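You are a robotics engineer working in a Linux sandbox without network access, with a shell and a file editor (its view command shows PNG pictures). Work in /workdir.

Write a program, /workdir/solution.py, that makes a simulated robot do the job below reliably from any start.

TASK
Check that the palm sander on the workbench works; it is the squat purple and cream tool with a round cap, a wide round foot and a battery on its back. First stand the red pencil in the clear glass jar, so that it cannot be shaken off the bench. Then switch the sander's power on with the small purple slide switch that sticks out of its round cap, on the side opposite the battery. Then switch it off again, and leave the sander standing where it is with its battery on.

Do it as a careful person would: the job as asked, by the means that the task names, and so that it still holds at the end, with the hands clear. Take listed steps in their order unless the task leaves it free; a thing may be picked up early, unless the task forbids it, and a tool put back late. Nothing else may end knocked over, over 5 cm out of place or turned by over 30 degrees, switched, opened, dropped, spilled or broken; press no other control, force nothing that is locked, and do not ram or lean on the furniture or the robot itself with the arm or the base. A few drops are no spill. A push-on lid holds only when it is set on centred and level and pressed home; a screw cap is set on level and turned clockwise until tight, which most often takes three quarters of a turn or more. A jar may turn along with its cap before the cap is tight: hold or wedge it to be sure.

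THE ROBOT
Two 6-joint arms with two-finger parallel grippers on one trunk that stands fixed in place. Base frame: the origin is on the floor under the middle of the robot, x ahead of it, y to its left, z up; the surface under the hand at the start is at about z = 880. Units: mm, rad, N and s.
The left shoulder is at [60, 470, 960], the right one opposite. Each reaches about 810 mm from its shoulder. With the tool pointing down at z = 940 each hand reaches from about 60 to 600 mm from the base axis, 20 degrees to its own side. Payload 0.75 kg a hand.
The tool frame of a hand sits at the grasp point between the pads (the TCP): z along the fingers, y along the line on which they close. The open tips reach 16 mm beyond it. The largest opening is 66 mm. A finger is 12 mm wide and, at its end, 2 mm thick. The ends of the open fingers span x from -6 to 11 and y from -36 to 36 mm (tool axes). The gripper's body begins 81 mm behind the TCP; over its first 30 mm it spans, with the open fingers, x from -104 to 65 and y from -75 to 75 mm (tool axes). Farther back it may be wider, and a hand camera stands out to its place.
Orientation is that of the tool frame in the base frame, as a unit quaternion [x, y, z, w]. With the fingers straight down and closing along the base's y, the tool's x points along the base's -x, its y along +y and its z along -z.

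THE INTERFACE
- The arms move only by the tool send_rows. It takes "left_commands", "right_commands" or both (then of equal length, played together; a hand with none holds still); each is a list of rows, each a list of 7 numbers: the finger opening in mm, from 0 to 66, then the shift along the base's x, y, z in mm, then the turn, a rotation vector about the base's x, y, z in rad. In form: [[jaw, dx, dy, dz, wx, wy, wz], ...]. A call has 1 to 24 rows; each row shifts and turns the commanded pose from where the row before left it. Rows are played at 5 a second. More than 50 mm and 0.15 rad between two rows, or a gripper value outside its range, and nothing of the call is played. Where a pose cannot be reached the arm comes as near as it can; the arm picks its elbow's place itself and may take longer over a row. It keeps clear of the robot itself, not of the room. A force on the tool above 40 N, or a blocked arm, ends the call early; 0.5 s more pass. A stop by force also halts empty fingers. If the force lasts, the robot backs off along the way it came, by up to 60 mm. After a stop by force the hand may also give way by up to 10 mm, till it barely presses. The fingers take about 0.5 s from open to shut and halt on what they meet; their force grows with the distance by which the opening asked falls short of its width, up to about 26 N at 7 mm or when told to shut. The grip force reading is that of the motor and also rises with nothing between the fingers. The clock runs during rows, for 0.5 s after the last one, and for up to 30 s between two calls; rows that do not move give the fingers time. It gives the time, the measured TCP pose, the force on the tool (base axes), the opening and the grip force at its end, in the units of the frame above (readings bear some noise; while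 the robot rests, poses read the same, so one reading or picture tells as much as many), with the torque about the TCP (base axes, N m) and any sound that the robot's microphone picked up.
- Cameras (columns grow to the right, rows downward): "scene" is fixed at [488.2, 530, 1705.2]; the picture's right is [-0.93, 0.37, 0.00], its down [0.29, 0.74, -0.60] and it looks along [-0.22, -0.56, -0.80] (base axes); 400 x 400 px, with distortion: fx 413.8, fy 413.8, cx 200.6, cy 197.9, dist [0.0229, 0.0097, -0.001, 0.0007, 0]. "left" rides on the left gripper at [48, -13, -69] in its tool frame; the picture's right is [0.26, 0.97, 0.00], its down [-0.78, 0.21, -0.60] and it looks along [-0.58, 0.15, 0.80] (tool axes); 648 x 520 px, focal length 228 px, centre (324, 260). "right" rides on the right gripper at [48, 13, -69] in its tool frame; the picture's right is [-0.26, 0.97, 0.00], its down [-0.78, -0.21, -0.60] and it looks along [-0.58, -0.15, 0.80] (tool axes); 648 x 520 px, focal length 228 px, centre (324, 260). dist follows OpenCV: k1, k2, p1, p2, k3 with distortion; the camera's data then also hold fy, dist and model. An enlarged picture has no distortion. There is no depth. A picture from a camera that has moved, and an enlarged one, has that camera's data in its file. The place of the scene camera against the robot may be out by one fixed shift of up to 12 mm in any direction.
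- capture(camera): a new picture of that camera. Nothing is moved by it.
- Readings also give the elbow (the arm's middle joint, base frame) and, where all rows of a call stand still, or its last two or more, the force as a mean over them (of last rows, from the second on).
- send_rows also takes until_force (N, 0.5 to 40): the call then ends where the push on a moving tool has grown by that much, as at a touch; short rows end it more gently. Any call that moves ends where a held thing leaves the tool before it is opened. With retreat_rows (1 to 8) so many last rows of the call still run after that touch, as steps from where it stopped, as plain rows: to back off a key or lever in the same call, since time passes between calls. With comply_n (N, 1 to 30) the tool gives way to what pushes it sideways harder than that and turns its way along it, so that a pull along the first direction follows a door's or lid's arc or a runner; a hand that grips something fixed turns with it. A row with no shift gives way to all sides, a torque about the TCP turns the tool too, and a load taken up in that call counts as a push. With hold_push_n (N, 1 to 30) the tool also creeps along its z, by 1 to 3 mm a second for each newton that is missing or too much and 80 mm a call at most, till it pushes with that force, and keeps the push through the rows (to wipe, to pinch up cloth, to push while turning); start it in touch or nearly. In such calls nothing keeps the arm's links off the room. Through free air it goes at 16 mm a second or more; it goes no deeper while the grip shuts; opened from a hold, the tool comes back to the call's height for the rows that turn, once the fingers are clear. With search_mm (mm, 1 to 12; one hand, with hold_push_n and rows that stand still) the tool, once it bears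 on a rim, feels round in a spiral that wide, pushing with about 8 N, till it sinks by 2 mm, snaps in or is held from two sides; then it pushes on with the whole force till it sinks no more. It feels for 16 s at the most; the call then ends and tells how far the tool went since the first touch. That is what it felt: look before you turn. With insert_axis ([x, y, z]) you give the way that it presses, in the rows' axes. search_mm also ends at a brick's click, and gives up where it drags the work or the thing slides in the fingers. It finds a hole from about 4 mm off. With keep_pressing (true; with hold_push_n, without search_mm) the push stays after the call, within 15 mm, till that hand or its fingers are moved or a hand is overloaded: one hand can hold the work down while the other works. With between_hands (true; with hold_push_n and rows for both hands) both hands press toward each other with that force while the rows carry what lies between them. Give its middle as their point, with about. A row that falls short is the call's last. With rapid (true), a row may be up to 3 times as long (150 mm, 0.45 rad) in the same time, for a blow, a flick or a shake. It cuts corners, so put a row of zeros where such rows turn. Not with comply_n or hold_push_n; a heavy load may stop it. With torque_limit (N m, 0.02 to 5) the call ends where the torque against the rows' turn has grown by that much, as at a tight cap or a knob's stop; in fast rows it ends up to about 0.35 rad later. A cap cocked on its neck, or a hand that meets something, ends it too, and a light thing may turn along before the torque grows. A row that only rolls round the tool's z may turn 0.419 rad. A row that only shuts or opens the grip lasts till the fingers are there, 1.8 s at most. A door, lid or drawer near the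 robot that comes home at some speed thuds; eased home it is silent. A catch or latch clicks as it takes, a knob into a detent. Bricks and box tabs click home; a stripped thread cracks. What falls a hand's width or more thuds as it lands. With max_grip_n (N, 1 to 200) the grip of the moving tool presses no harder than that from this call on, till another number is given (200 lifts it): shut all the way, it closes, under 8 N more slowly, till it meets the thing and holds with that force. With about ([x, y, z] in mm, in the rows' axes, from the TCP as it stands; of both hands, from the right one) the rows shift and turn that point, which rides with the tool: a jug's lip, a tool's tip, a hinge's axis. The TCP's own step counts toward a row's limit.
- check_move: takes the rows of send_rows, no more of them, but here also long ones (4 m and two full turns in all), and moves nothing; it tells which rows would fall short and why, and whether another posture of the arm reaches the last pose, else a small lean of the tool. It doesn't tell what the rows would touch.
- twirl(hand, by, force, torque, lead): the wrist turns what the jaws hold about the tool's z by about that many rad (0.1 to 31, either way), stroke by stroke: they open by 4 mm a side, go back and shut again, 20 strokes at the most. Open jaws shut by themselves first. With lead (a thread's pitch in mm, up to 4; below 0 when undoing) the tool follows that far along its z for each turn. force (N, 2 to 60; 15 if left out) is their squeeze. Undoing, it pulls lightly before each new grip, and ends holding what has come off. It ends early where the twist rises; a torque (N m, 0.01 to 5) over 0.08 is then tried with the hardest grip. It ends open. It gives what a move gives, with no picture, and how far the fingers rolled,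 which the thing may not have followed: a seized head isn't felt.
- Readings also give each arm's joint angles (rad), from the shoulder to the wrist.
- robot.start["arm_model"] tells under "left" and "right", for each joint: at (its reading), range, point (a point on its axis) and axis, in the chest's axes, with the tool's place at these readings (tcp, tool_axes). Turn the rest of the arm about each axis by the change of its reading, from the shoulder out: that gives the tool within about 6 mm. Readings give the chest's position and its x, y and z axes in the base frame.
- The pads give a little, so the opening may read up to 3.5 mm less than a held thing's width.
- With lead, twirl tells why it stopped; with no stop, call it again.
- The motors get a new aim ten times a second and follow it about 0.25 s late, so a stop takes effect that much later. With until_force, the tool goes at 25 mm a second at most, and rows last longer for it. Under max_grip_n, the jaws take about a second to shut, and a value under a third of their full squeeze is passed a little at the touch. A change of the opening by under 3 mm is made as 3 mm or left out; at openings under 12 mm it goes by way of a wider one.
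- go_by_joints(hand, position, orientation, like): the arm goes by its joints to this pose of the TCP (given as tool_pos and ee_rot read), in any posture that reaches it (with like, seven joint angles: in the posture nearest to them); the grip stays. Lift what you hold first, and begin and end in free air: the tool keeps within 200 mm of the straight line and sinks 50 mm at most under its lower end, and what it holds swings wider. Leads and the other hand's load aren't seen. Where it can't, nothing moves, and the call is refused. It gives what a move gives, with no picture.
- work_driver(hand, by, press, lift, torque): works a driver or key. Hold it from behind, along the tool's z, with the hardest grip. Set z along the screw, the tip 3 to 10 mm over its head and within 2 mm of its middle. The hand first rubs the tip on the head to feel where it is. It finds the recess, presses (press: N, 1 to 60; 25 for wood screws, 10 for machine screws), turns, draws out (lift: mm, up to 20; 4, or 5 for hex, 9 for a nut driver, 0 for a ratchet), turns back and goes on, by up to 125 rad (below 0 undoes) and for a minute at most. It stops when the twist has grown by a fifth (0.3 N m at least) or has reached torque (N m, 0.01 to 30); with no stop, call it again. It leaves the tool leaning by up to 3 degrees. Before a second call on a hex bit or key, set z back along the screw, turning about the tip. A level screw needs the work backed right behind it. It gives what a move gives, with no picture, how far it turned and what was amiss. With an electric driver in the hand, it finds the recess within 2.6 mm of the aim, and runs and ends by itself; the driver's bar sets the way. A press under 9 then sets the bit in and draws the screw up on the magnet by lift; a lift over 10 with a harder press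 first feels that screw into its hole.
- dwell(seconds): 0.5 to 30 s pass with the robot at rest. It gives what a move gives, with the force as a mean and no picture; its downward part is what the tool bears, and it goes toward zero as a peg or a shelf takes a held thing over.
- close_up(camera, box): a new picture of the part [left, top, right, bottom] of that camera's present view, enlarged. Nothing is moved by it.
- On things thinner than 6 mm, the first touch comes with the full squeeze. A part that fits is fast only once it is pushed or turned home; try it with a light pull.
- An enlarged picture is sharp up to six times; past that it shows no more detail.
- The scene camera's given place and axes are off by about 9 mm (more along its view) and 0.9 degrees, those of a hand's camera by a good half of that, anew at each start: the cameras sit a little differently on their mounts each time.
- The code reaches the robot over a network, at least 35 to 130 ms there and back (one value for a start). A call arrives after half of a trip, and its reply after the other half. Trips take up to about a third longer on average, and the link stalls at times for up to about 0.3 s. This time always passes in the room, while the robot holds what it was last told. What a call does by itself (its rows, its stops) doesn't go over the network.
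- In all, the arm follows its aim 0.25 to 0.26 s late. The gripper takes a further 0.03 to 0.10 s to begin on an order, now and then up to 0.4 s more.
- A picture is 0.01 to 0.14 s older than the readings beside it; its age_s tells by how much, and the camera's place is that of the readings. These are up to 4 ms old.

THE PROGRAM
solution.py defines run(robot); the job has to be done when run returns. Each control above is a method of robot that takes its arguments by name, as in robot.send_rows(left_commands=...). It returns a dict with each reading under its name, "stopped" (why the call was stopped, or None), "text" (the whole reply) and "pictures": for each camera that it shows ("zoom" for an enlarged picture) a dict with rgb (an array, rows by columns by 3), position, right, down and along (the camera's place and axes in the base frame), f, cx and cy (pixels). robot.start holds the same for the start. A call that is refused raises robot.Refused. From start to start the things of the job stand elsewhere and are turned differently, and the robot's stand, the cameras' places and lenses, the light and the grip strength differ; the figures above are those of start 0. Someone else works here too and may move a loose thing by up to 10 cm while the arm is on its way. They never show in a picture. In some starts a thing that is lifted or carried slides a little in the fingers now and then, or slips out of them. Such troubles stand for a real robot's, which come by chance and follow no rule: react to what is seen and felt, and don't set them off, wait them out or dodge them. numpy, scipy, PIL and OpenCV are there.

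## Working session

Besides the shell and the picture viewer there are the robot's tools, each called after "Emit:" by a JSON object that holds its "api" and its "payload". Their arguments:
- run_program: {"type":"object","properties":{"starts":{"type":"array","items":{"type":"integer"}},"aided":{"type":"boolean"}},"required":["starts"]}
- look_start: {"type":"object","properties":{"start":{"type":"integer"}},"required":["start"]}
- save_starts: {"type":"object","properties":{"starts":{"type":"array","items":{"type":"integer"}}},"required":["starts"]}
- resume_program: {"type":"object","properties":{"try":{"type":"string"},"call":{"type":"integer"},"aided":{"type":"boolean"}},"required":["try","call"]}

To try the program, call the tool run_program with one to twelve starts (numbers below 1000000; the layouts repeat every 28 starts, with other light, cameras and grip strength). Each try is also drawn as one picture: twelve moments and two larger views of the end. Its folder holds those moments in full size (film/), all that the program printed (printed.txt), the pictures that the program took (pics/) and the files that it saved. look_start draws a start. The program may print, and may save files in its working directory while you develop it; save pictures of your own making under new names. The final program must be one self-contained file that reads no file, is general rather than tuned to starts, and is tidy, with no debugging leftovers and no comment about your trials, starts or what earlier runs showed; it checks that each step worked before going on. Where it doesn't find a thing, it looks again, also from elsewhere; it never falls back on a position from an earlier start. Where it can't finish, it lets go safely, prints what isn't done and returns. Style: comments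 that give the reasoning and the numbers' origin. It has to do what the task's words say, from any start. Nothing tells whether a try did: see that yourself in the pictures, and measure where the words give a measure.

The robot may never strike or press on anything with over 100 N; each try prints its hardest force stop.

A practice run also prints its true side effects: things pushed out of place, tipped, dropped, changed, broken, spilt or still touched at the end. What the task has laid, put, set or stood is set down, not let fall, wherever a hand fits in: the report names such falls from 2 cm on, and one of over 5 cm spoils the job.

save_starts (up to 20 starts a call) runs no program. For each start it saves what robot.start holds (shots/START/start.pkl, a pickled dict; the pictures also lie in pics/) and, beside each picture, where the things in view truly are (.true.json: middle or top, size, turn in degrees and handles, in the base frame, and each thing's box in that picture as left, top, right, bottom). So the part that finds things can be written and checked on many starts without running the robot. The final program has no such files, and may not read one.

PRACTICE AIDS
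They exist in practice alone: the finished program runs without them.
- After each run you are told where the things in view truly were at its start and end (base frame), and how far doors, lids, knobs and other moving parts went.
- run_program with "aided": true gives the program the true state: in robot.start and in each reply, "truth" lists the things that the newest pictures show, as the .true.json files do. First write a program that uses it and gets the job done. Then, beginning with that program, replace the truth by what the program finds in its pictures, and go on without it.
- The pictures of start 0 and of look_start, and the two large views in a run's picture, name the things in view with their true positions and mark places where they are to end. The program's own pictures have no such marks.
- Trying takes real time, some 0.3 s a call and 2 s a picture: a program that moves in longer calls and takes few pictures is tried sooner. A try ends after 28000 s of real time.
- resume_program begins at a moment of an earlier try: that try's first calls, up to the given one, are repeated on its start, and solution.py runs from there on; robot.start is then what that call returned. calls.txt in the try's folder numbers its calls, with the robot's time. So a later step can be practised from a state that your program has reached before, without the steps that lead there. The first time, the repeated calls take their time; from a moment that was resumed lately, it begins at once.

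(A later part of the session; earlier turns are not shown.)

```bash
cd /workdir/dev && wc -l *.py && cat mk.sh devhead.py devtail.py && cat m1_geom.py m2_arm.py
```

```text
    12 a1.py
    13 a2.py
    18 a3.py
    17 a4.py
    39 base.py
     3 build.py
     8 devhead.py
     6 devtail.py
    24 e1.py
    29 e2.py
    24 e3.py
    50 e4.py
    53 e5.py
    84 e6.py
    30 e_common.py
    65 fit_batt.py
    72 fit_finger.py
    94 fit_sander.py
    10 inhand.py
    25 kin.py
    23 lampshow.py
    15 lay.py
   160 m1_geom.py
   239 m2_arm.py
   325 m3_see.py
   318 m4_plan.py
   465 m5_job.py
     5 mk4.py
    13 mont.py
    14 show.py
    12 showlog.py
    16 t_col.py
    11 t_col2.py
    18 t_h.py
     8 t_h2.py
    15 t_ik.py
    15 t_jar0.py
     8 t_lamp.py
    14 t_plan.py
     8 t_plan2.py
    25 t_see.py
    17 vis0.py
    57 x1.py
  2477 total
cd /workdir/dev; python3 build.py devhead.py m1_geom.py m2_arm.py m3_see.py m4_plan.py m5_job.py devtail.py; python3 -c "
import sys; sys.path.insert(0,'/workdir'); import solution"
import pickle, time, traceback, os  # DEV
LOG = []  # DEV
DEBUG = {}  # DEV
NOTES = []  # DEV
def note(*a):  # DEV
    with np.printoptions(precision=1, suppress=True, linewidth=250):  # DEV
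        NOTES.append(' '.join('%.2f' % x if isinstance(x, float) else str(x) for x in a))  # DEV
import numpy as _np; _np.set_printoptions(legacy='1.25')  # DEV
_run = run  # DEV
def run(robot):  # DEV
    try: _run(robot)  # DEV
    except Exception: print(traceback.format_exc()[-900:])  # DEV
    print([n[:70] for n in NOTES if n.startswith(('TROUBLE', 'STOPPED'))][:8])  # DEV
    open('notes.txt', 'w').write('\n'.join(NOTES)); pickle.dump(LOG, open('log.pkl', 'wb'))  # DEV
import itertools

import cv2
import numpy as np
from scipy.ndimage import map_coordinates
from scipy.optimize import least_squares
from scipy.spatial.transform import Rotation

UP = np.array([0.0, 0.0, 1.0])
BENCH = 880.0  # height of the bench top, from the robot's description


class Trouble(Exception):
    """A step could not be done, or could not be seen to have worked."""


# ---------------------------------------------------------------- geometry


def unit(v):
    v = np.asarray(v, float)
    return v / np.linalg.norm(v, axis=-1, keepdims=True)


def rot(vector):
    return Rotation.from_rotvec(np.array(vector, float)).as_matrix()


def rotvec(matrix):
    return Rotation.from_matrix(matrix).as_rotvec()


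def heading(angle):
    return np.array([np.cos(angle), np.sin(angle), 0.0])


def bearing(v):
    return float(np.arctan2(v[1], v[0]))


def wrap(angle):
    return (angle + np.pi) % (2 * np.pi) - np.pi


class Pose:
    """A rigid placing: calling it maps points from its own frame outward."""

    def __init__(self, p=(0, 0, 0), R=np.eye(3)):
        self.p, self.R = np.array(p, float), np.array(R, float)

    def __call__(self, points):
        return np.asarray(points, float) @ self.R.T + self.p

    def __matmul__(self, other):
        return Pose(self(other.p), self.R @ other.R)

    def inverse(self):
        return Pose(-self.R.T @ self.p, self.R.T)

    def shifted(self, by):
        return Pose(self.p + by, self.R)

    def toward(self, other, share):
        turn = rotvec(other.R @ self.R.T)
        return Pose(self.p + share * (other.p - self.p), rot(share * turn) @ self.R)

    def gap(self, other):
        """Distance (mm) and angle (rad) to another pose."""
        return np.linalg.norm(other.p - self.p), np.linalg.norm(rotvec(other.R @ self.R.T))


def turn_about(point, vector):
    return Pose(point - rot(vector) @ point, rot(vector))


def hand_facing(forward, lean):
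    """Tool axes with the hand camera looking along `forward` (a level direction)
    and the fingers leaning `lean` rad from straight down toward it."""
    z = np.sin(lean) * forward - np.cos(lean) * UP
    y = np.cross(UP, forward)
    return np.column_stack([np.cross(y, z), y, z])


def rings(profile, count=72):
    """Points on the solid of revolution with these (radius, height) corners."""
    a = np.linspace(0, 2 * np.pi, count, endpoint=False)
    return np.concatenate([np.column_stack([r * np.cos(a), r * np.sin(a), np.full(count, z)])
                           for r, z in profile])


def corners(low, high):
    return np.array([[x, y, z] for x in (low[0], high[0]) for y in (low[1], high[1])
                     for z in (low[2], high[2])], float)


# ---------------------------------------------------------------- pictures


class View:
    """A picture with its pinhole camera; lens distortion is taken out first."""

    def __init__(self, picture):
        self.f = np.array([picture["f"], picture.get("fy", picture["f"])], float)
        self.c = np.array([picture["cx"], picture["cy"]], float)
        self.rgb = np.ascontiguousarray(picture["rgb"])
        if np.any(picture.get("dist", 0)):
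            K = np.array([[self.f[0], 0, self.c[0]], [0, self.f[1], self.c[1]], [0, 0, 1]])
            self.rgb = cv2.undistort(self.rgb, K, np.array(picture["dist"], float))
        self.size = np.array(self.rgb.shape[1::-1])
        axes = np.column_stack([picture["right"], picture["down"], picture["along"]])
        self.pose = Pose(picture["position"], Rotation.from_matrix(axes).as_matrix())
        # Logarithms make colour a difference between channels, whatever the light;
        # adding 6 keeps the grain of near-black pixels from counting as colour.
        smooth = cv2.GaussianBlur(self.rgb.astype(np.float32), (0, 0), 0.8)
        r, g, b = np.moveaxis(np.log(smooth + 6), -1, 0)
        self.shade = g
        self.red = np.minimum(r - g, r - b) - np.maximum(g - b, 0)  # pencil 1, floor 0.3
        self.purple = (r + b) / 2 - g - np.abs(r - b) / 4           # sander 0.2, wood 0
        self.hidden = np.zeros(g.shape, np.uint8)                   # by the hand's own fingers

    def depth(self, points):
        return (np.asarray(points, float) - self.pose.p) @ self.pose.R[:, 2]

    def pixel(self, points):
        local = (np.asarray(points, float) - self.pose.p) @ self.pose.R
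        return local[..., :2] / np.maximum(local[..., 2:], 1.0) * self.f + self.c

    def ray(self, pixels):
        xy = (np.asarray(pixels, float) - self.c) / self.f
        return unit(np.concatenate([xy, np.ones(xy.shape[:-1] + (1,))], -1) @ self.pose.R.T)

    def at_height(self, pixels, z):
        ray = self.ray(pixels)
        return self.pose.p + ray * (z - self.pose.p[2]) / np.minimum(ray[..., 2:], -1e-3)

    def grain(self, point):
        """The size of a pixel at this point, in mm."""
        return self.depth(point) / self.f[0]

    def shows(self, pixels, margin=0):
        within = np.all((pixels >= margin) & (pixels <= self.size - 1 - margin), axis=-1)
        return within & (sample(self.hidden, pixels, order=0) == 0)

    def on_plane(self, image, plane, reach):
        """The image redrawn on a pose's xy plane from -reach to reach, one pixel a mm,
        rows along x; 0 where the camera sees nothing."""
        steps = np.arange(-reach, reach + 1)
        points = plane(np.stack(np.meshgrid(steps, steps, 0, indexing="ij"), -1)[:, :, 0])
        pixels = self.pixel(points).astype(np.float32)
        return cv2.remap(image, pixels, None, cv2.INTER_LINEAR) * self.shows(pixels)

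    def filled(self, points):
        """Mask of the convex hull of these points."""
        mask = np.zeros(self.rgb.shape[:2], np.uint8)
        hull = cv2.convexHull(np.clip(self.pixel(points), -3000, 3000).astype(np.float32))
        return cv2.fillConvexPoly(mask, np.round(hull * 16).astype(np.int32), 1, shift=4) > 0


def sample(image, pixels, order=1):
    return map_coordinates(image, [pixels[..., 1], pixels[..., 0]], order=order, mode="nearest")


# ---------------------------------------------------------------- the arms


# Balls that enclose a gripper (tool frame): fingers, rail, camera, side housing, motor.
HAND_BALLS = np.array([[3, 0, 0, 25], [0, 0, -40, 45], [0, 45, -87, 35], [0, -45, -87, 35],
                       [54, 0, -77, 30], [-80, 0, -110, 40], [0, 0, -130, 40], [0, 0, -180, 40]])


def between(balls, others):
    """The least gap between two sets of balls."""
    apart = np.linalg.norm(balls[:, None, :3] - others[:, :3], axis=2)
    return np.min(apart - balls[:, 3:] - others[:, 3])


class Chain:
    """Forward and inverse kinematics from robot.start["arm_model"]."""

    WEIGHT = np.array([1, 1, 1, 200, 200, 200.0])  # 1 rad counts as the hand's length

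    def __init__(self, start, side):
        model = start["arm_model"][side]
        chest = Pose(start["chest position"], np.array(start["chest axes"], float).T)
        self.used = [i for i, axis in enumerate(model["axis"]) if np.any(axis)]
        self.at = np.array(model["at"])[self.used]
        self.low, self.high = np.array(model["range"])[self.used].T
        self.points = chest(np.array(model["point"])[self.used])
        self.axes = unit(np.array(model["axis"])[self.used] @ chest.R.T)
        tool_axes = Rotation.from_matrix(np.array(model["tool_axes"]).T).as_matrix()
        self.tool = chest @ Pose(model["tcp"], tool_axes)
        shoulder, elbow, wrist = self.points[[1, 2, 4]]
        self.span = np.linalg.norm(elbow - shoulder) + np.linalg.norm(wrist - elbow)
        self.hand_length = np.linalg.norm(self.tool.p - wrist)

    def forward(self, q):
        """The tool's pose, and a point and an axis for each joint."""
        link, points, axes = Pose(), [], []
        turns = rot(self.axes * (q - self.at)[:, None])
        for point, axis, turn in zip(self.points, self.axes, turns):
            points.append(link(point))
            axes.append(link.R @ axis)
            link = link @ Pose(point - turn @ point, turn)
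        return link @ self.tool, np.array(points), np.array(axes)

    def inverse(self, goal, q, rounds=30):
        """Damped least squares from q: the joint angles and the miss in mm."""
        for _ in range(rounds):
            tool, points, axes = self.forward(q)
            miss = np.r_[goal.p - tool.p, rotvec(goal.R @ tool.R.T)] * self.WEIGHT
            if np.linalg.norm(miss) < 0.02:
                break
            J = np.vstack([np.cross(axes, tool.p - points).T, axes.T]) * self.WEIGHT[:, None]
            step = np.linalg.solve(J.T @ J + 16 * np.eye(6), J.T @ miss)
            q = np.clip(q + step * min(1, 0.5 / np.abs(step).max()), self.low, self.high)
        return q, np.linalg.norm(miss)

    def path(self, start, end):
        """Postures along an even turn of all joints, inside a row's 50 mm and 0.15 rad."""
        poses = [self.forward(q)[0] for q in np.linspace(start, end, 13)]
        steps = np.array([a.gap(b) for a, b in zip(poses, poses[1:])]) / [35, 0.12]
        count = int(max(12 * steps.max(), np.abs(end - start).max() / 0.12)) + 2
        return np.linspace(start, end, count)[1:]

    def balls(self, q):
        """Balls (x, y, z, radius) that enclose the arm, the two fingers' first."""
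        tool, joints, _ = self.forward(q)
        links = np.concatenate([np.linspace(joints[4], joints[2], 6),
                                np.linspace(joints[2], joints[1], 5)])
        return np.r_[np.c_[tool(HAND_BALLS[:, :3]), HAND_BALLS[:, 3]],
                     np.c_[links, np.full(len(links), 55)]]

    def ease(self, q):
        """How far (rad) a posture is from a joint's stop, a straight elbow or a
        straight wrist; near the last two a small step needs a large joint turn."""
        return min(np.min(q - self.low), np.min(self.high - q), q[2] - 0.3, q[4] - 0.25)

    def posture(self, goal):
        """Joint angles for a pose with elbow up and wrist bent down, or None."""
        wrist = goal([0, 0, -self.hand_length])
        if np.linalg.norm(wrist - self.points[1]) > self.span:
            return None
        q = np.array([self.at[0], 0.0, 1.3, 0.0, 1.3, 0.0])
        tool, points, axes = self.forward(q)
        swing = bearing(wrist - points[1]) - bearing(points[4] - points[1])
        q[0] += wrap(swing) * axes[0][2]
        tool, points, axes = self.forward(q)
        upright = tool.R.T @ rot(np.cross(goal.R[:, 2], tool.R[:, 2])) @ goal.R
        q[5] = bearing(upright[:, 0]) * (axes[5] @ tool.R[:, 2])
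        for roll in (q[5], -q[5]):
            found, miss = self.inverse(goal, np.clip(np.r_[q[:5], roll], self.low, self.high))
            if miss < 0.5 and self.ease(found) > 0.12 and abs(found[3]) < 2.2:
                return found
        return None

    def follow(self, poses):
        """Postures that lead from each of these poses on to the next, or None."""
        postures = [self.posture(poses[0])]
        for pose in poses[1:]:
            if postures[-1] is not None:
                q, miss = self.inverse(pose, postures[-1])
                postures.append(q if miss < 0.5 and self.ease(q) > 0.12 else None)
        return None if postures[-1] is None else postures


class Arm:
    """One arm. Rows are steps of the commanded pose, so that pose is tracked here."""

    # How far each joint trails its command before it slips (rad), measured by
    # reversing in small steps; taken a little low so that it never overshoots.
    DRAG = np.array([0.003, 0.013, 0.008, 0.002, 0.004, 0.002])

    def __init__(self, robot, side):
        self.robot, self.side = robot, side
        self.chain = Chain(robot.start, side)
        self.read(robot.start)
        self.command = self.pose
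        self.jaw = 66.0
        self.bias = np.zeros(6)  # command less reading at the middle of each joint's drag
        self.eye = View(robot.start["pictures"][side])  # the camera, in the tool frame
        self.eye.pose = self.pose.inverse() @ self.eye.pose
        self.mount = Pose()      # mends the camera's given place
        # At rest the hand is ahead of its own shoulder, 300 mm over the bench.
        shoulder = self.chain.points[1]
        self.rest = Pose([shoulder[0] + 220, 0.9 * shoulder[1], BENCH + 300], hand_facing(heading(0), 0))

    def read(self, reply):
        self.reply = reply
        side = self.side
        self.pose = Pose(reply[side + "_tool_pos"],
                         Rotation.from_quat(reply[side + "_ee_rot"]).as_matrix())
        # The pose is read more finely than the joint angles are.
        joints = np.array(reply[side + "_joint angles"])[self.chain.used]
        self.q = self.chain.inverse(self.pose, joints)[0]
        self.opening = reply[side + "_opening"]

    def play(self, poses, jaw=None, **options):
        """Send one row for each commanded pose. True if nothing stopped it."""
        self.jaw = self.jaw if jaw is None else float(np.clip(jaw, 0, 66))
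        for first in range(0, len(poses), 24):
            rows = []
            for pose in poses[first:first + 24]:
                step = np.r_[pose.p - self.command.p, rotvec(pose.R @ self.command.R.T)]
                rows.append([self.jaw] + step.tolist())
                self.command = pose
            self.read(self.robot.send_rows(**{self.side + "_commands": rows}, **options))
            if self.reply["stopped"]:
                note('STOPPED', self.reply['time_s'], self.pose.p, self.reply["stopped"][:70])  # DEV
                self.command = self.chain.forward(self.q + self.bias)[0]
                return False
        return True

    def grip(self, jaw, rows=3, **options):
        return self.play([self.command] * rows, jaw, **options)

    def press(self, force, rows, step=(0, 0, 0), jaw=None, **options):
        """Bear down with about that force, shifting by `step` in each row."""
        before = self.pose
        poses = [self.command.shifted((i + 1) * np.array(step)) for i in range(rows)]
        done = self.play(poses, jaw, hold_push_n=force, insert_axis=(-UP).tolist(), **options)
        if done:  # The robot has moved its own command down at least as far as the tool sank.
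            self.command = self.command.shifted(UP * (self.pose.p[2] - before.p[2]))
        return done

    def go(self, goal, stride=30.0, turn=0.1, jaw=None, **options):
        """Go straight until the *reading* is at the goal: each joint's command leads
        by its drag, the way it has to turn. `stride` is the mm per row (0.2 s)."""
        chain, start = self.chain, self.command
        distance, angle = self.pose.gap(goal)
        target = before = self.q
        for share in np.linspace(0, 1, int(max(distance / 40, angle / 0.2)) + 2)[1:]:
            before = target
            target, miss = chain.inverse(self.pose.toward(goal, share), target)
        if miss > 3:
            raise Trouble("the %s hand cannot reach where it has to go" % self.side)
        lag = chain.inverse(start, self.q)[0] - self.q
        moving = np.abs(target - before) > 0.0007
        way = np.sign(target - before)
        lead = np.where(moving, self.bias + way * self.DRAG,
                        np.clip(lag, self.bias - self.DRAG / 2, self.bias + self.DRAG / 2))
        end = chain.forward(target + lead)[0]
        distance, angle = start.gap(end)
        count = int(max(distance / stride, angle / turn)) + 1
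        poses = [start.toward(end, (i + 1) / count) for i in range(count)]
        if not self.play(poses + [end], jaw, **options):
            return False
        self.bias = np.where(moving, target + lead - self.q - way * self.DRAG, self.bias)
        return True

    def swing(self, target):
        """Turn all joints evenly to a posture; no wrist can flip on such a way."""
        start = self.chain.inverse(self.command, self.q)[0]
        end = target + self.bias + np.sign(target - self.q) * self.DRAG
        return self.play([self.chain.forward(q)[0] for q in self.chain.path(start, end)])

    def settle(self, goal, within=0.8, **options):
        """Go to the goal and mend what the soft joints leave over."""
        for _ in range(5):
            if not self.go(goal, **options):
                return False
            distance, angle = self.pose.gap(goal)
            note('      settle', self.side, self.pose.p - goal.p, np.degrees(angle))  # DEV
            if distance < within and angle < 0.01 + within / 200:
                break
        return True

    def look(self, target, span):
        """An enlarged picture of about `span` mm round a place, or of as much of that
        as the hand's camera sees. Its camera is placed truly against the fingers."""
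        eye, local = self.eye, self.pose.inverse()(target)
        size = eye.size * np.clip(span / eye.grain(local) / eye.size[0], 0.2, 1)
        corner = np.clip(eye.pixel(local) - size / 2, 0, eye.size - size)
        box = [int(v) for v in np.r_[corner, corner + size]]
        reply = self.robot.close_up(camera=self.side, box=box)
        view = View(reply["pictures"]["zoom"])
        view.pose = self.pose @ self.mount @ self.pose.inverse() @ view.pose
        for side in (1, -1):
            view.hidden |= view.filled(self.pose(finger_points(self.opening, side, FINGER[:, 0])))
        margin = 2 * int(1.5 / view.grain(self.pose(TIP))) + 1
        view.hidden = cv2.dilate(view.hidden, np.ones((margin, margin)))
        LOG.append(dict(side=self.side, pic=reply["pictures"]["zoom"], reply=self.reply, truth=reply.get('truth'), p=view.pose.p, R=view.pose.R, hidden=np.packbits(view.hidden), tag=DEBUG.pop('tag', '')))  # DEV
        note('  look', len(LOG) - 1, LOG[-1]['tag'], self.side, 't', self.reply['time_s'], self.pose.p, 'open', self.opening)  # DEV
        return view

    def find_fingers(self):
        """The camera sits up to 12 mm off its given place, more than the switch stands
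        out. So see where the fingers are in its pictures, at two openings."""
        sights = []
        for jaw in (50, 25):
            self.grip(jaw)
            DEBUG['tag'] = 'calib'  # DEV
            view = self.look(self.pose(TIP), 115)
            view.pose, view.hidden[:] = self.pose.inverse() @ view.pose, 0
            sights.append((view, self.opening))
        fingers = fit_fingers(sights)
        note('  fingers', DEBUG['fingers'])  # DEV
        if fingers is not None:
            self.mount = fingers.inverse() @ self.mount
        return fingers is not None
```

```bash
cd /workdir/dev && cat m3_see.py
```

```text
# ---------------------------------------------------------------- shapes
# Sizes in mm. They belong to the things themselves and come from outlines fitted
# to close pictures.

PENCIL_LENGTH, PENCIL_RADIUS = 172.0, 4.0
PAINT_LENGTH = 134.0  # the red part; point and eraser take about the same from each end
JAR_RADIUS, JAR_HEIGHT, JAR_FLOOR = 36.0, 108.0, 7.0
RIM_RADIUS = 30.5  # to the middle of the glass at the mouth

TIP = np.array([3.0, 0.0, 16.0])  # between the ends of the fingers, in the tool frame
# Sections of a finger: tool z, from x, to x, and from y, to y beyond half the opening.
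FINGER = np.array([[16, -2, 8, 0, 1.6], [-20, -14.5, 15.1, 3.3, 17.7],
                   [-48, -25, 26, 6, 25], [-74, -18, 20, 8, 27]])

# The sander's frame: origin under the middle of the foot, x toward the switch, z up.
# Its convex parts, each with whether it is purple (else cream).
CAP = rings([(35.8, 105.9), (41.8, 115), (42.3, 122), (40.4, 130), (36.6, 134.6),
             (20, 139.7), (0, 142)])
BATTERY = np.concatenate([corners((-61, -35.2, 38), (-88, 35.2, 148)),
                          corners((-97, -35.2, 38), (-88, 35.2, 144.5)),
                          corners((-100.4, -35.2, 38), (-88, 35.2, 136)),
                          corners((-52, -28, 44), (-88, 28, 128))])
SANDER = [(rings([(61.5, 1.6), (61.5, 9), (59.2, 14.1), (35.6, 45.8), (36.1, 47.3)]), True),
          (rings([(9.6, 38), (9.6, 65)], 24)[:, [0, 2, 1]] + 33 * UP, True),  # dust port
          (rings([(36.1, 47.3), (34.1, 63.5)]), False),
          (rings([(34.1, 63.5), (35.5, 105.9)]), False),
          (corners((-52, -28, 44), (-28, 28, 124)), False),                   # battery's seat
          (CAP, True), (BATTERY, True)]
# The switch is 16 mm wide, spans z = 114 to 128 and stands out to x = 49.
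SWITCH_Y = {False: -4.4, True: 4.6}  # its middle when off and when on


def finger_points(opening, side, depths):
    """The four corners of a finger's section at each of these tool z."""
    x0, x1, y0, y1 = (np.interp(-np.asarray(depths), -FINGER[:, 0], c) for c in FINGER.T[1:])
    return np.concatenate([np.column_stack([x, side * (opening / 2 + y), depths])
                           for x in (x0, x1) for y in (y0, y1)])


# ---------------------------------------------------------------- fitting outlines


def paint(view, pose, parts):
    """Which part shows in each pixel (0 for none, else its place in the list that is
    returned too, counted from 1). Parts are drawn from the farthest to the nearest."""
    far = [-np.linalg.norm(pose(points.mean(0)) - view.pose.p) for points, _ in parts]
    parts = [parts[i] for i in np.argsort(far)]
    labels = np.zeros(view.shade.shape, np.uint8)
    for label, (points, _) in enumerate(parts, 1):
        labels[view.filled(pose(points))] = label
    return labels, parts


def square_to(directions):
    return unit(directions)[..., ::-1] * [1, -1]


def outline(view, pose, parts):
    """Model points on the visible borders of the marked parts, with the picture
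    direction that leads out of the marked colour there."""
    labels, parts = paint(view, pose, parts)
    marks = np.array([False] + [marked for _, marked in parts])
    found, normals = [], []
    for label, (points, marked) in enumerate(parts, 1):
        pixels = view.pixel(pose(points))
        hull = cv2.convexHull(pixels.astype(np.float32), returnPoints=False)[:, 0]
        hull = np.r_[hull, hull[0]]
        sides = np.diff(pixels[hull], axis=0)
        run = np.r_[0, np.cumsum(np.linalg.norm(sides, axis=1))]
        stops = np.linspace(0, run[-1], int(np.clip(run[-1] / 4, 20, 400)), endpoint=False)
        dense = np.column_stack([np.interp(stops, run, c) for c in points[hull].T])
        at = view.pixel(pose(dense))
        normal = square_to(sides[np.searchsorted(run, stops, "right") - 1])
        inner, outer = (sample(labels, at + d * normal, order=0) for d in (-3, 3))
        keep = view.shows(at, 6) & (inner == label) & (outer < label) & (marks[outer] != marked)
        found.append(dense[keep])
        normals.append(normal[keep] * (1 if marked else -1))
    return np.concatenate(found), np.concatenate(normals)


def strongest(steps, signal, weight, reach, least):
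    """For each row the step at which the signal peaks, near ones preferred; nan where
    it stays under `least`. A parabola through the neighbours places it finely."""
    merit = signal * weight * np.exp(-0.5 * (steps / reach) ** 2)
    rows, best = np.arange(len(signal)), np.clip(merit.argmax(1), 1, len(steps) - 2)
    a, b, c = (signal[rows, best + k] for k in (-1, 0, 1))
    fine = np.clip(0.5 * (a - c) / np.minimum(a - 2 * b + c, -1e-6), -1, 1)
    return np.where(merit.max(1) > least, steps[best] + fine * (steps[1] - steps[0]), np.nan)


def trace_edges(view, mark, pose, points, normals, reach):
    """How far (pixels) along each normal the marked, darker colour really ends."""
    steps = np.arange(-reach - 4, reach + 4.1, 0.5)
    line = view.pixel(pose(points))[:, None] + steps[:, None] * normals[:, None]
    light, marked = sample(np.exp(view.shade), line), sample(mark, line)
    rise, leaves = light[:, 9:-7] - light[:, 7:-9], marked[:, :-16] * (1 - marked[:, 16:])
    return view, points, normals, strongest(steps[8:-8], rise, leaves, reach, 4)  # above the grain


def fit_pose(trace, start, doubt, reaches):
    """Move a pose until a model's outline lies on what the pictures show.

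    trace(pose, reach) gives for each picture: its view, model points on the outline,
    their normals in the picture, and how far along these the outline is seen.
    doubt is how far the start may be out in shift (mm) and turn (rad).
    Returns the pose and the share of the outline that the pictures confirm."""
    def placed(x):
        return Pose(start.p + x[:3], rot(x[3:]) @ start.R)

    def misses(x):
        pose = placed(x)
        return np.concatenate([np.sum((view.pixel(pose(points)) - pixels) * normals, axis=1)
                               for view, points, pixels, normals in seen])

    x = np.zeros(6)
    for reach in reaches:
        seen, total = [], 0
        for view, points, normals, offsets in trace(placed(x), reach):
            pixels = view.pixel(placed(x)(points)) + offsets[:, None] * normals
            ok, total = np.isfinite(offsets), total + len(points)
            seen.append((view, points[ok], pixels[ok], normals[ok]))
        scale = max(reach / 5, 0.5)
        x = least_squares(lambda x: np.r_[misses(x), scale * x / doubt], x, loss="cauchy",
                          f_scale=scale, x_scale=[1, 1, 1, 0.01, 0.01, 0.01], max_nfev=15).x
    # A model that is mostly out of view is not confirmed by the little that shows.
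    return placed(x), np.sum(np.abs(misses(x)) < 1.3) / max(total, 60)


def ramp(values, low, high):
    return np.clip((values - low) / (high - low), 0, 1)


def summits(score, least, count):
    """Places of the highest local maxima."""
    places = np.argwhere((score == cv2.dilate(score, np.ones((15, 15)))) & (score > least))
    return places[np.argsort(-score[tuple(places.T)])][:count]


def levelling(view, thing):
    """A camera is read up to 6 degrees wrong. This is the move that mends that, by
    turning it until a thing stands upright and lifting it until that is on the bench."""
    mend = turn_about(view.pose.p, np.cross(thing.R[:, 2], UP))
    return mend.shifted((BENCH - mend(thing.p)[2]) * UP)


# ---------------------------------------------------------------- the fingers


def fit_fingers(sights):
    """Where the fingers truly lie in the tool frame that the camera's data assume, or
    None. sights: (view in the tool frame, opening); the fingers must stand out dark."""
    def trace(pose, reach):
        for view, opening in sights:
            parts = [(finger_points(opening, side, [16, -20]) - TIP, True) for side in (1, -1)]
            points, normals = outline(view, pose, parts)
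            near = points[:, 2] > -26  # the straight, tapered ends
            bench = np.percentile(view.shade, 75)
            dark = 1 - ramp(view.shade, bench - 0.45, bench - 0.25)
            yield trace_edges(view, dark, pose, points[near], normals[near], reach)

    doubt = np.array([5, 5, 5, 0.005, 0.005, 0.005])  # of a hand camera's mount
    reaches = np.array([12, 8, 5, 2.5, 1, 0.5]) / sights[0][0].grain(TIP)
    pose, share = fit_pose(trace, Pose(TIP), doubt, reaches)
    DEBUG['fingers'] = (round(share, 2), pose.p - TIP, np.degrees(rotvec(pose.R)))  # DEV
    return pose @ Pose(-TIP) if share > 0.8 else None


# ---------------------------------------------------------------- the sander


def fit_sander(view, start, reaches=(20, 14, 10, 6, 4, 3)):
    """The sander's pose near `start`, or None if the picture does not bear it out."""
    purple = ramp(view.purple, 0.0, 0.06)

    def trace(pose, reach):
        yield trace_edges(view, purple, pose, *outline(view, pose, SANDER), reach)

    pose, share = fit_pose(trace, start, np.array([20, 20, 10, 0.05, 0.05, 0.1]), reaches)
    DEBUG['share'] = round(share, 2)  # DEV
    upright = pose.R[2, 2] > np.cos(0.17) and abs(pose.p[2] - BENCH) < 45
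    return pose if share > 0.5 and upright else None


def find_sander(view, centre):
    """Try each purple patch as large as the cap for it, with the battery on every side
    in turn. Other purple tools do not have this outline."""
    purple = ramp(view.purple, 0.0, 0.06)
    flat = view.on_plane(purple, Pose(centre + 122 * UP), 330)
    radius = 3 * np.hypot(*np.mgrid[-18:19, -18:19])
    core, band = radius < 38, (radius > 46) & (radius < 54)
    caps = cv2.filter2D(flat[::3, ::3], -1, core / core.sum() - 0.6 * band / band.sum())
    guesses = []
    for place in summits(caps, 0.3, 6):
        for angle in np.radians(np.arange(0, 360, 15)):
            pose = Pose(centre + np.r_[3 * place - 330, 0], rot(angle * UP))
            labels, parts = paint(view, pose, SANDER)
            marked = np.array([False] + [marked for _, marked in parts])[labels]
            inside = marked & (view.hidden == 0)
            around = (cv2.dilate(labels, np.ones((15, 15))) > 0) & ~marked & (view.hidden == 0)
            if inside.any() and around.any():
                guesses.append((purple[inside].mean() - purple[around].mean(), pose))
    guesses.sort(key=lambda guess: -guess[0])
    DEBUG['guess'] = [round(float(g[0]), 2) for g in guesses[:1] + [g for g in guesses if np.linalg.norm(g[1].p - guesses[0][1].p) > 50][:1]]  # DEV
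    fits = (fit_sander(view, pose) for contrast, pose in guesses[:3] if contrast > 0.4)
    return next((pose for pose in fits if pose is not None), None)


def lamp_lit(view, sander):
    """Whether the power lamp in the middle of the cap is alight: a white spot in a halo
    of about 55 mm^2 that is greener than the cap. Only the cap's crown counts, as the
    battery shows green too."""
    if not view.shows(view.pixel(sander(rings([(5, 141)])))).all():
        raise Trouble("the sander's lamp is out of sight")
    crown = view.purple[view.filled(sander(rings([(16, 140)])))]
    halo = np.sum(crown < np.median(crown) - 0.2) * view.grain(sander(140 * UP)) ** 2
    DEBUG['glow'] = halo  # DEV
    return halo > 15


# ---------------------------------------------------------------- the jar


def fit_rim(view, start, contrast):
    """The pose of the jar's rim near `start`, and the share of it that shows as a line
    darker than its sides by at least `contrast` (as a logarithm)."""
    ring, grain = rings([(RIM_RADIUS, 0)], 90), view.grain(start.p)
    side = int(2 * max(2.5 / grain, 2))  # half pixels from the line to clear of it

    def trace(pose, reach):
        pixels = view.pixel(pose(ring))
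        normals = square_to(np.roll(pixels, -1, 0) - np.roll(pixels, 1, 0))
        keep = view.shows(pixels)
        steps = np.arange(-int(2 * reach) - side, int(2 * reach) + side + 1) / 2
        shade = sample(view.shade, pixels[keep, None] + steps[:, None] * normals[keep, None])
        dark = np.minimum(shade[:, :-2 * side], shade[:, 2 * side:]) - shade[:, side:-side]
        yield view, ring[keep], normals[keep], strongest(steps[side:-side], dark, 1, reach, contrast)

    reaches = np.maximum(np.array([5, 3.5, 2.5, 2]) / grain, 2)
    return fit_pose(trace, start, np.array([15, 15, 15, 0.04, 0.04, 0.01]), reaches)


def dark_rings(view, centre, reach, least, nods=(0,)):
    """Poses of thin dark rings that would be the rim of a jar within `reach` of a bench
    point, the darkest first. Of clear glass only the rim shows well.
    In a slanting view its size hangs on the camera's tilt, so several `nods` are tried."""
    mouth = centre + JAR_HEIGHT * UP
    width = 2 * int(max(3 / view.grain(mouth), 2)) + 1
    lines = ramp(cv2.morphologyEx(view.shade, cv2.MORPH_BLACKHAT, np.ones((width, width))), 0.08, 0.4)
    off = np.abs(np.hypot(*np.mgrid[-44:45, -44:45]) - RIM_RADIUS)
    ring, beside = off < 2, (off > 7) & (off < 12)
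    level_axis = heading(bearing(mouth - view.pose.p) + np.pi / 2)
    found = []
    for nod in nods:
        plane = turn_about(view.pose.p, nod * level_axis) @ Pose(mouth)
        flat = cv2.dilate(view.on_plane(lines, plane, reach + 45), np.ones((3, 3)))
        score = cv2.filter2D(flat, -1, ring / ring.sum() - beside / beside.sum())
        found += [(score[tuple(place)], plane @ Pose(np.r_[place - reach - 45, 0]))
                  for place in summits(score, least, 3)]
    DEBUG['rings'] = sorted([round(float(g[0]), 2) for g in found])[::-1][:4]  # DEV
    return [pose for _, pose in sorted(found, key=lambda guess: -guess[0])[:4]]


def find_jar(view, guesses, contrast):
    """The pose of the middle of the jar's underside under the first of these rings that
    is a level rim, or None."""
    for start in guesses:
        rim, share = fit_rim(view, start, contrast)
        DEBUG.setdefault('jar', []).append((round(float(share), 2), round(start.gap(rim)[0]), round(np.degrees(np.arccos(rim.R[2, 2])))))  # DEV
        if share > 0.5 and start.gap(rim)[0] < 0.12 * view.depth(start.p) and rim.R[2, 2] > np.cos(0.17):
            return rim @ Pose(-JAR_HEIGHT * UP)
    return None


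# ---------------------------------------------------------------- the pencil


def red_streaks(view):
    """Straight red streaks in the picture, largest first, each as its two end pixels
    and its width. Pieces in one line are joined, as glints and the jar's rim cut it."""
    _, labels, stats, _ = cv2.connectedComponentsWithStats((view.red > 0.5).astype(np.uint8))
    large = np.flatnonzero(stats[1:, cv2.CC_STAT_AREA] >= 12) + 1
    pixels = np.argwhere(np.isin(labels, large))[:, ::-1]
    owner = labels[pixels[:, 1], pixels[:, 0]]
    streaks = []
    for label in large[np.argsort(-stats[large, cv2.CC_STAT_AREA])][:8]:
        members = owner == label
        if members.sum() < 12:
            continue
        for _ in range(3):
            middle = pixels[members].mean(0)
            _, spread, axes = np.linalg.svd(pixels[members] - middle, full_matrices=False)
            width = spread[1] * np.sqrt(12 / members.sum()) + 1  # of an evenly filled strip
            run, aside = axes @ (pixels - middle).T
            past = np.abs(run - np.clip(run, run[members].min(), run[members].max()))
            in_line = np.abs(aside) < width
            # A piece that mostly lies beside the line is some other red thing.
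            slim = np.bincount(owner, in_line) > 0.8 * np.bincount(owner)
            members = members | (in_line & slim[owner] & (owner > 0) & (past < 6 * width))
        owner[members] = 0
        if spread[0] > 3 * spread[1]:
            ends = middle + np.outer([run[members].min(), run[members].max()], axes[0])
            streaks.append((ends, width))
    return streaks


def find_lying_pencil(view, bench, close):
    """The two ends of the pencil on the bench, or None. Its length is known, so it is
    enough that one end of its paint is in plain sight. Paint that seems too short is
    passed over, but in a `close` view along it a glint may have paled the far part."""
    for pixels, width in red_streaks(view):
        ends = view.at_height(pixels, BENCH + PENCIL_RADIUS)
        length, along = np.linalg.norm(ends[1] - ends[0]), unit(ends[1] - ends[0])
        if not (45 < length < 165 and 4 < width * view.grain(ends.mean(0)) < 16):
            continue
        beyond = ends + np.outer([-4, 4], along)
        plain = view.shows(view.pixel(beyond)) & ~bench.hides(view.pose.p, beyond)
        DEBUG['pencil'] = (round(length), plain)  # DEV
        if plain.all() and length < 115:
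            plain = (np.arange(2) == np.argmin(view.depth(ends))) & close
        if plain.any():
            middles = ends + np.outer([1, -1], along) * PAINT_LENGTH / 2
            return middles[plain].mean(0) + np.outer([-1, 1], along) * PENCIL_LENGTH / 2
    return None
```

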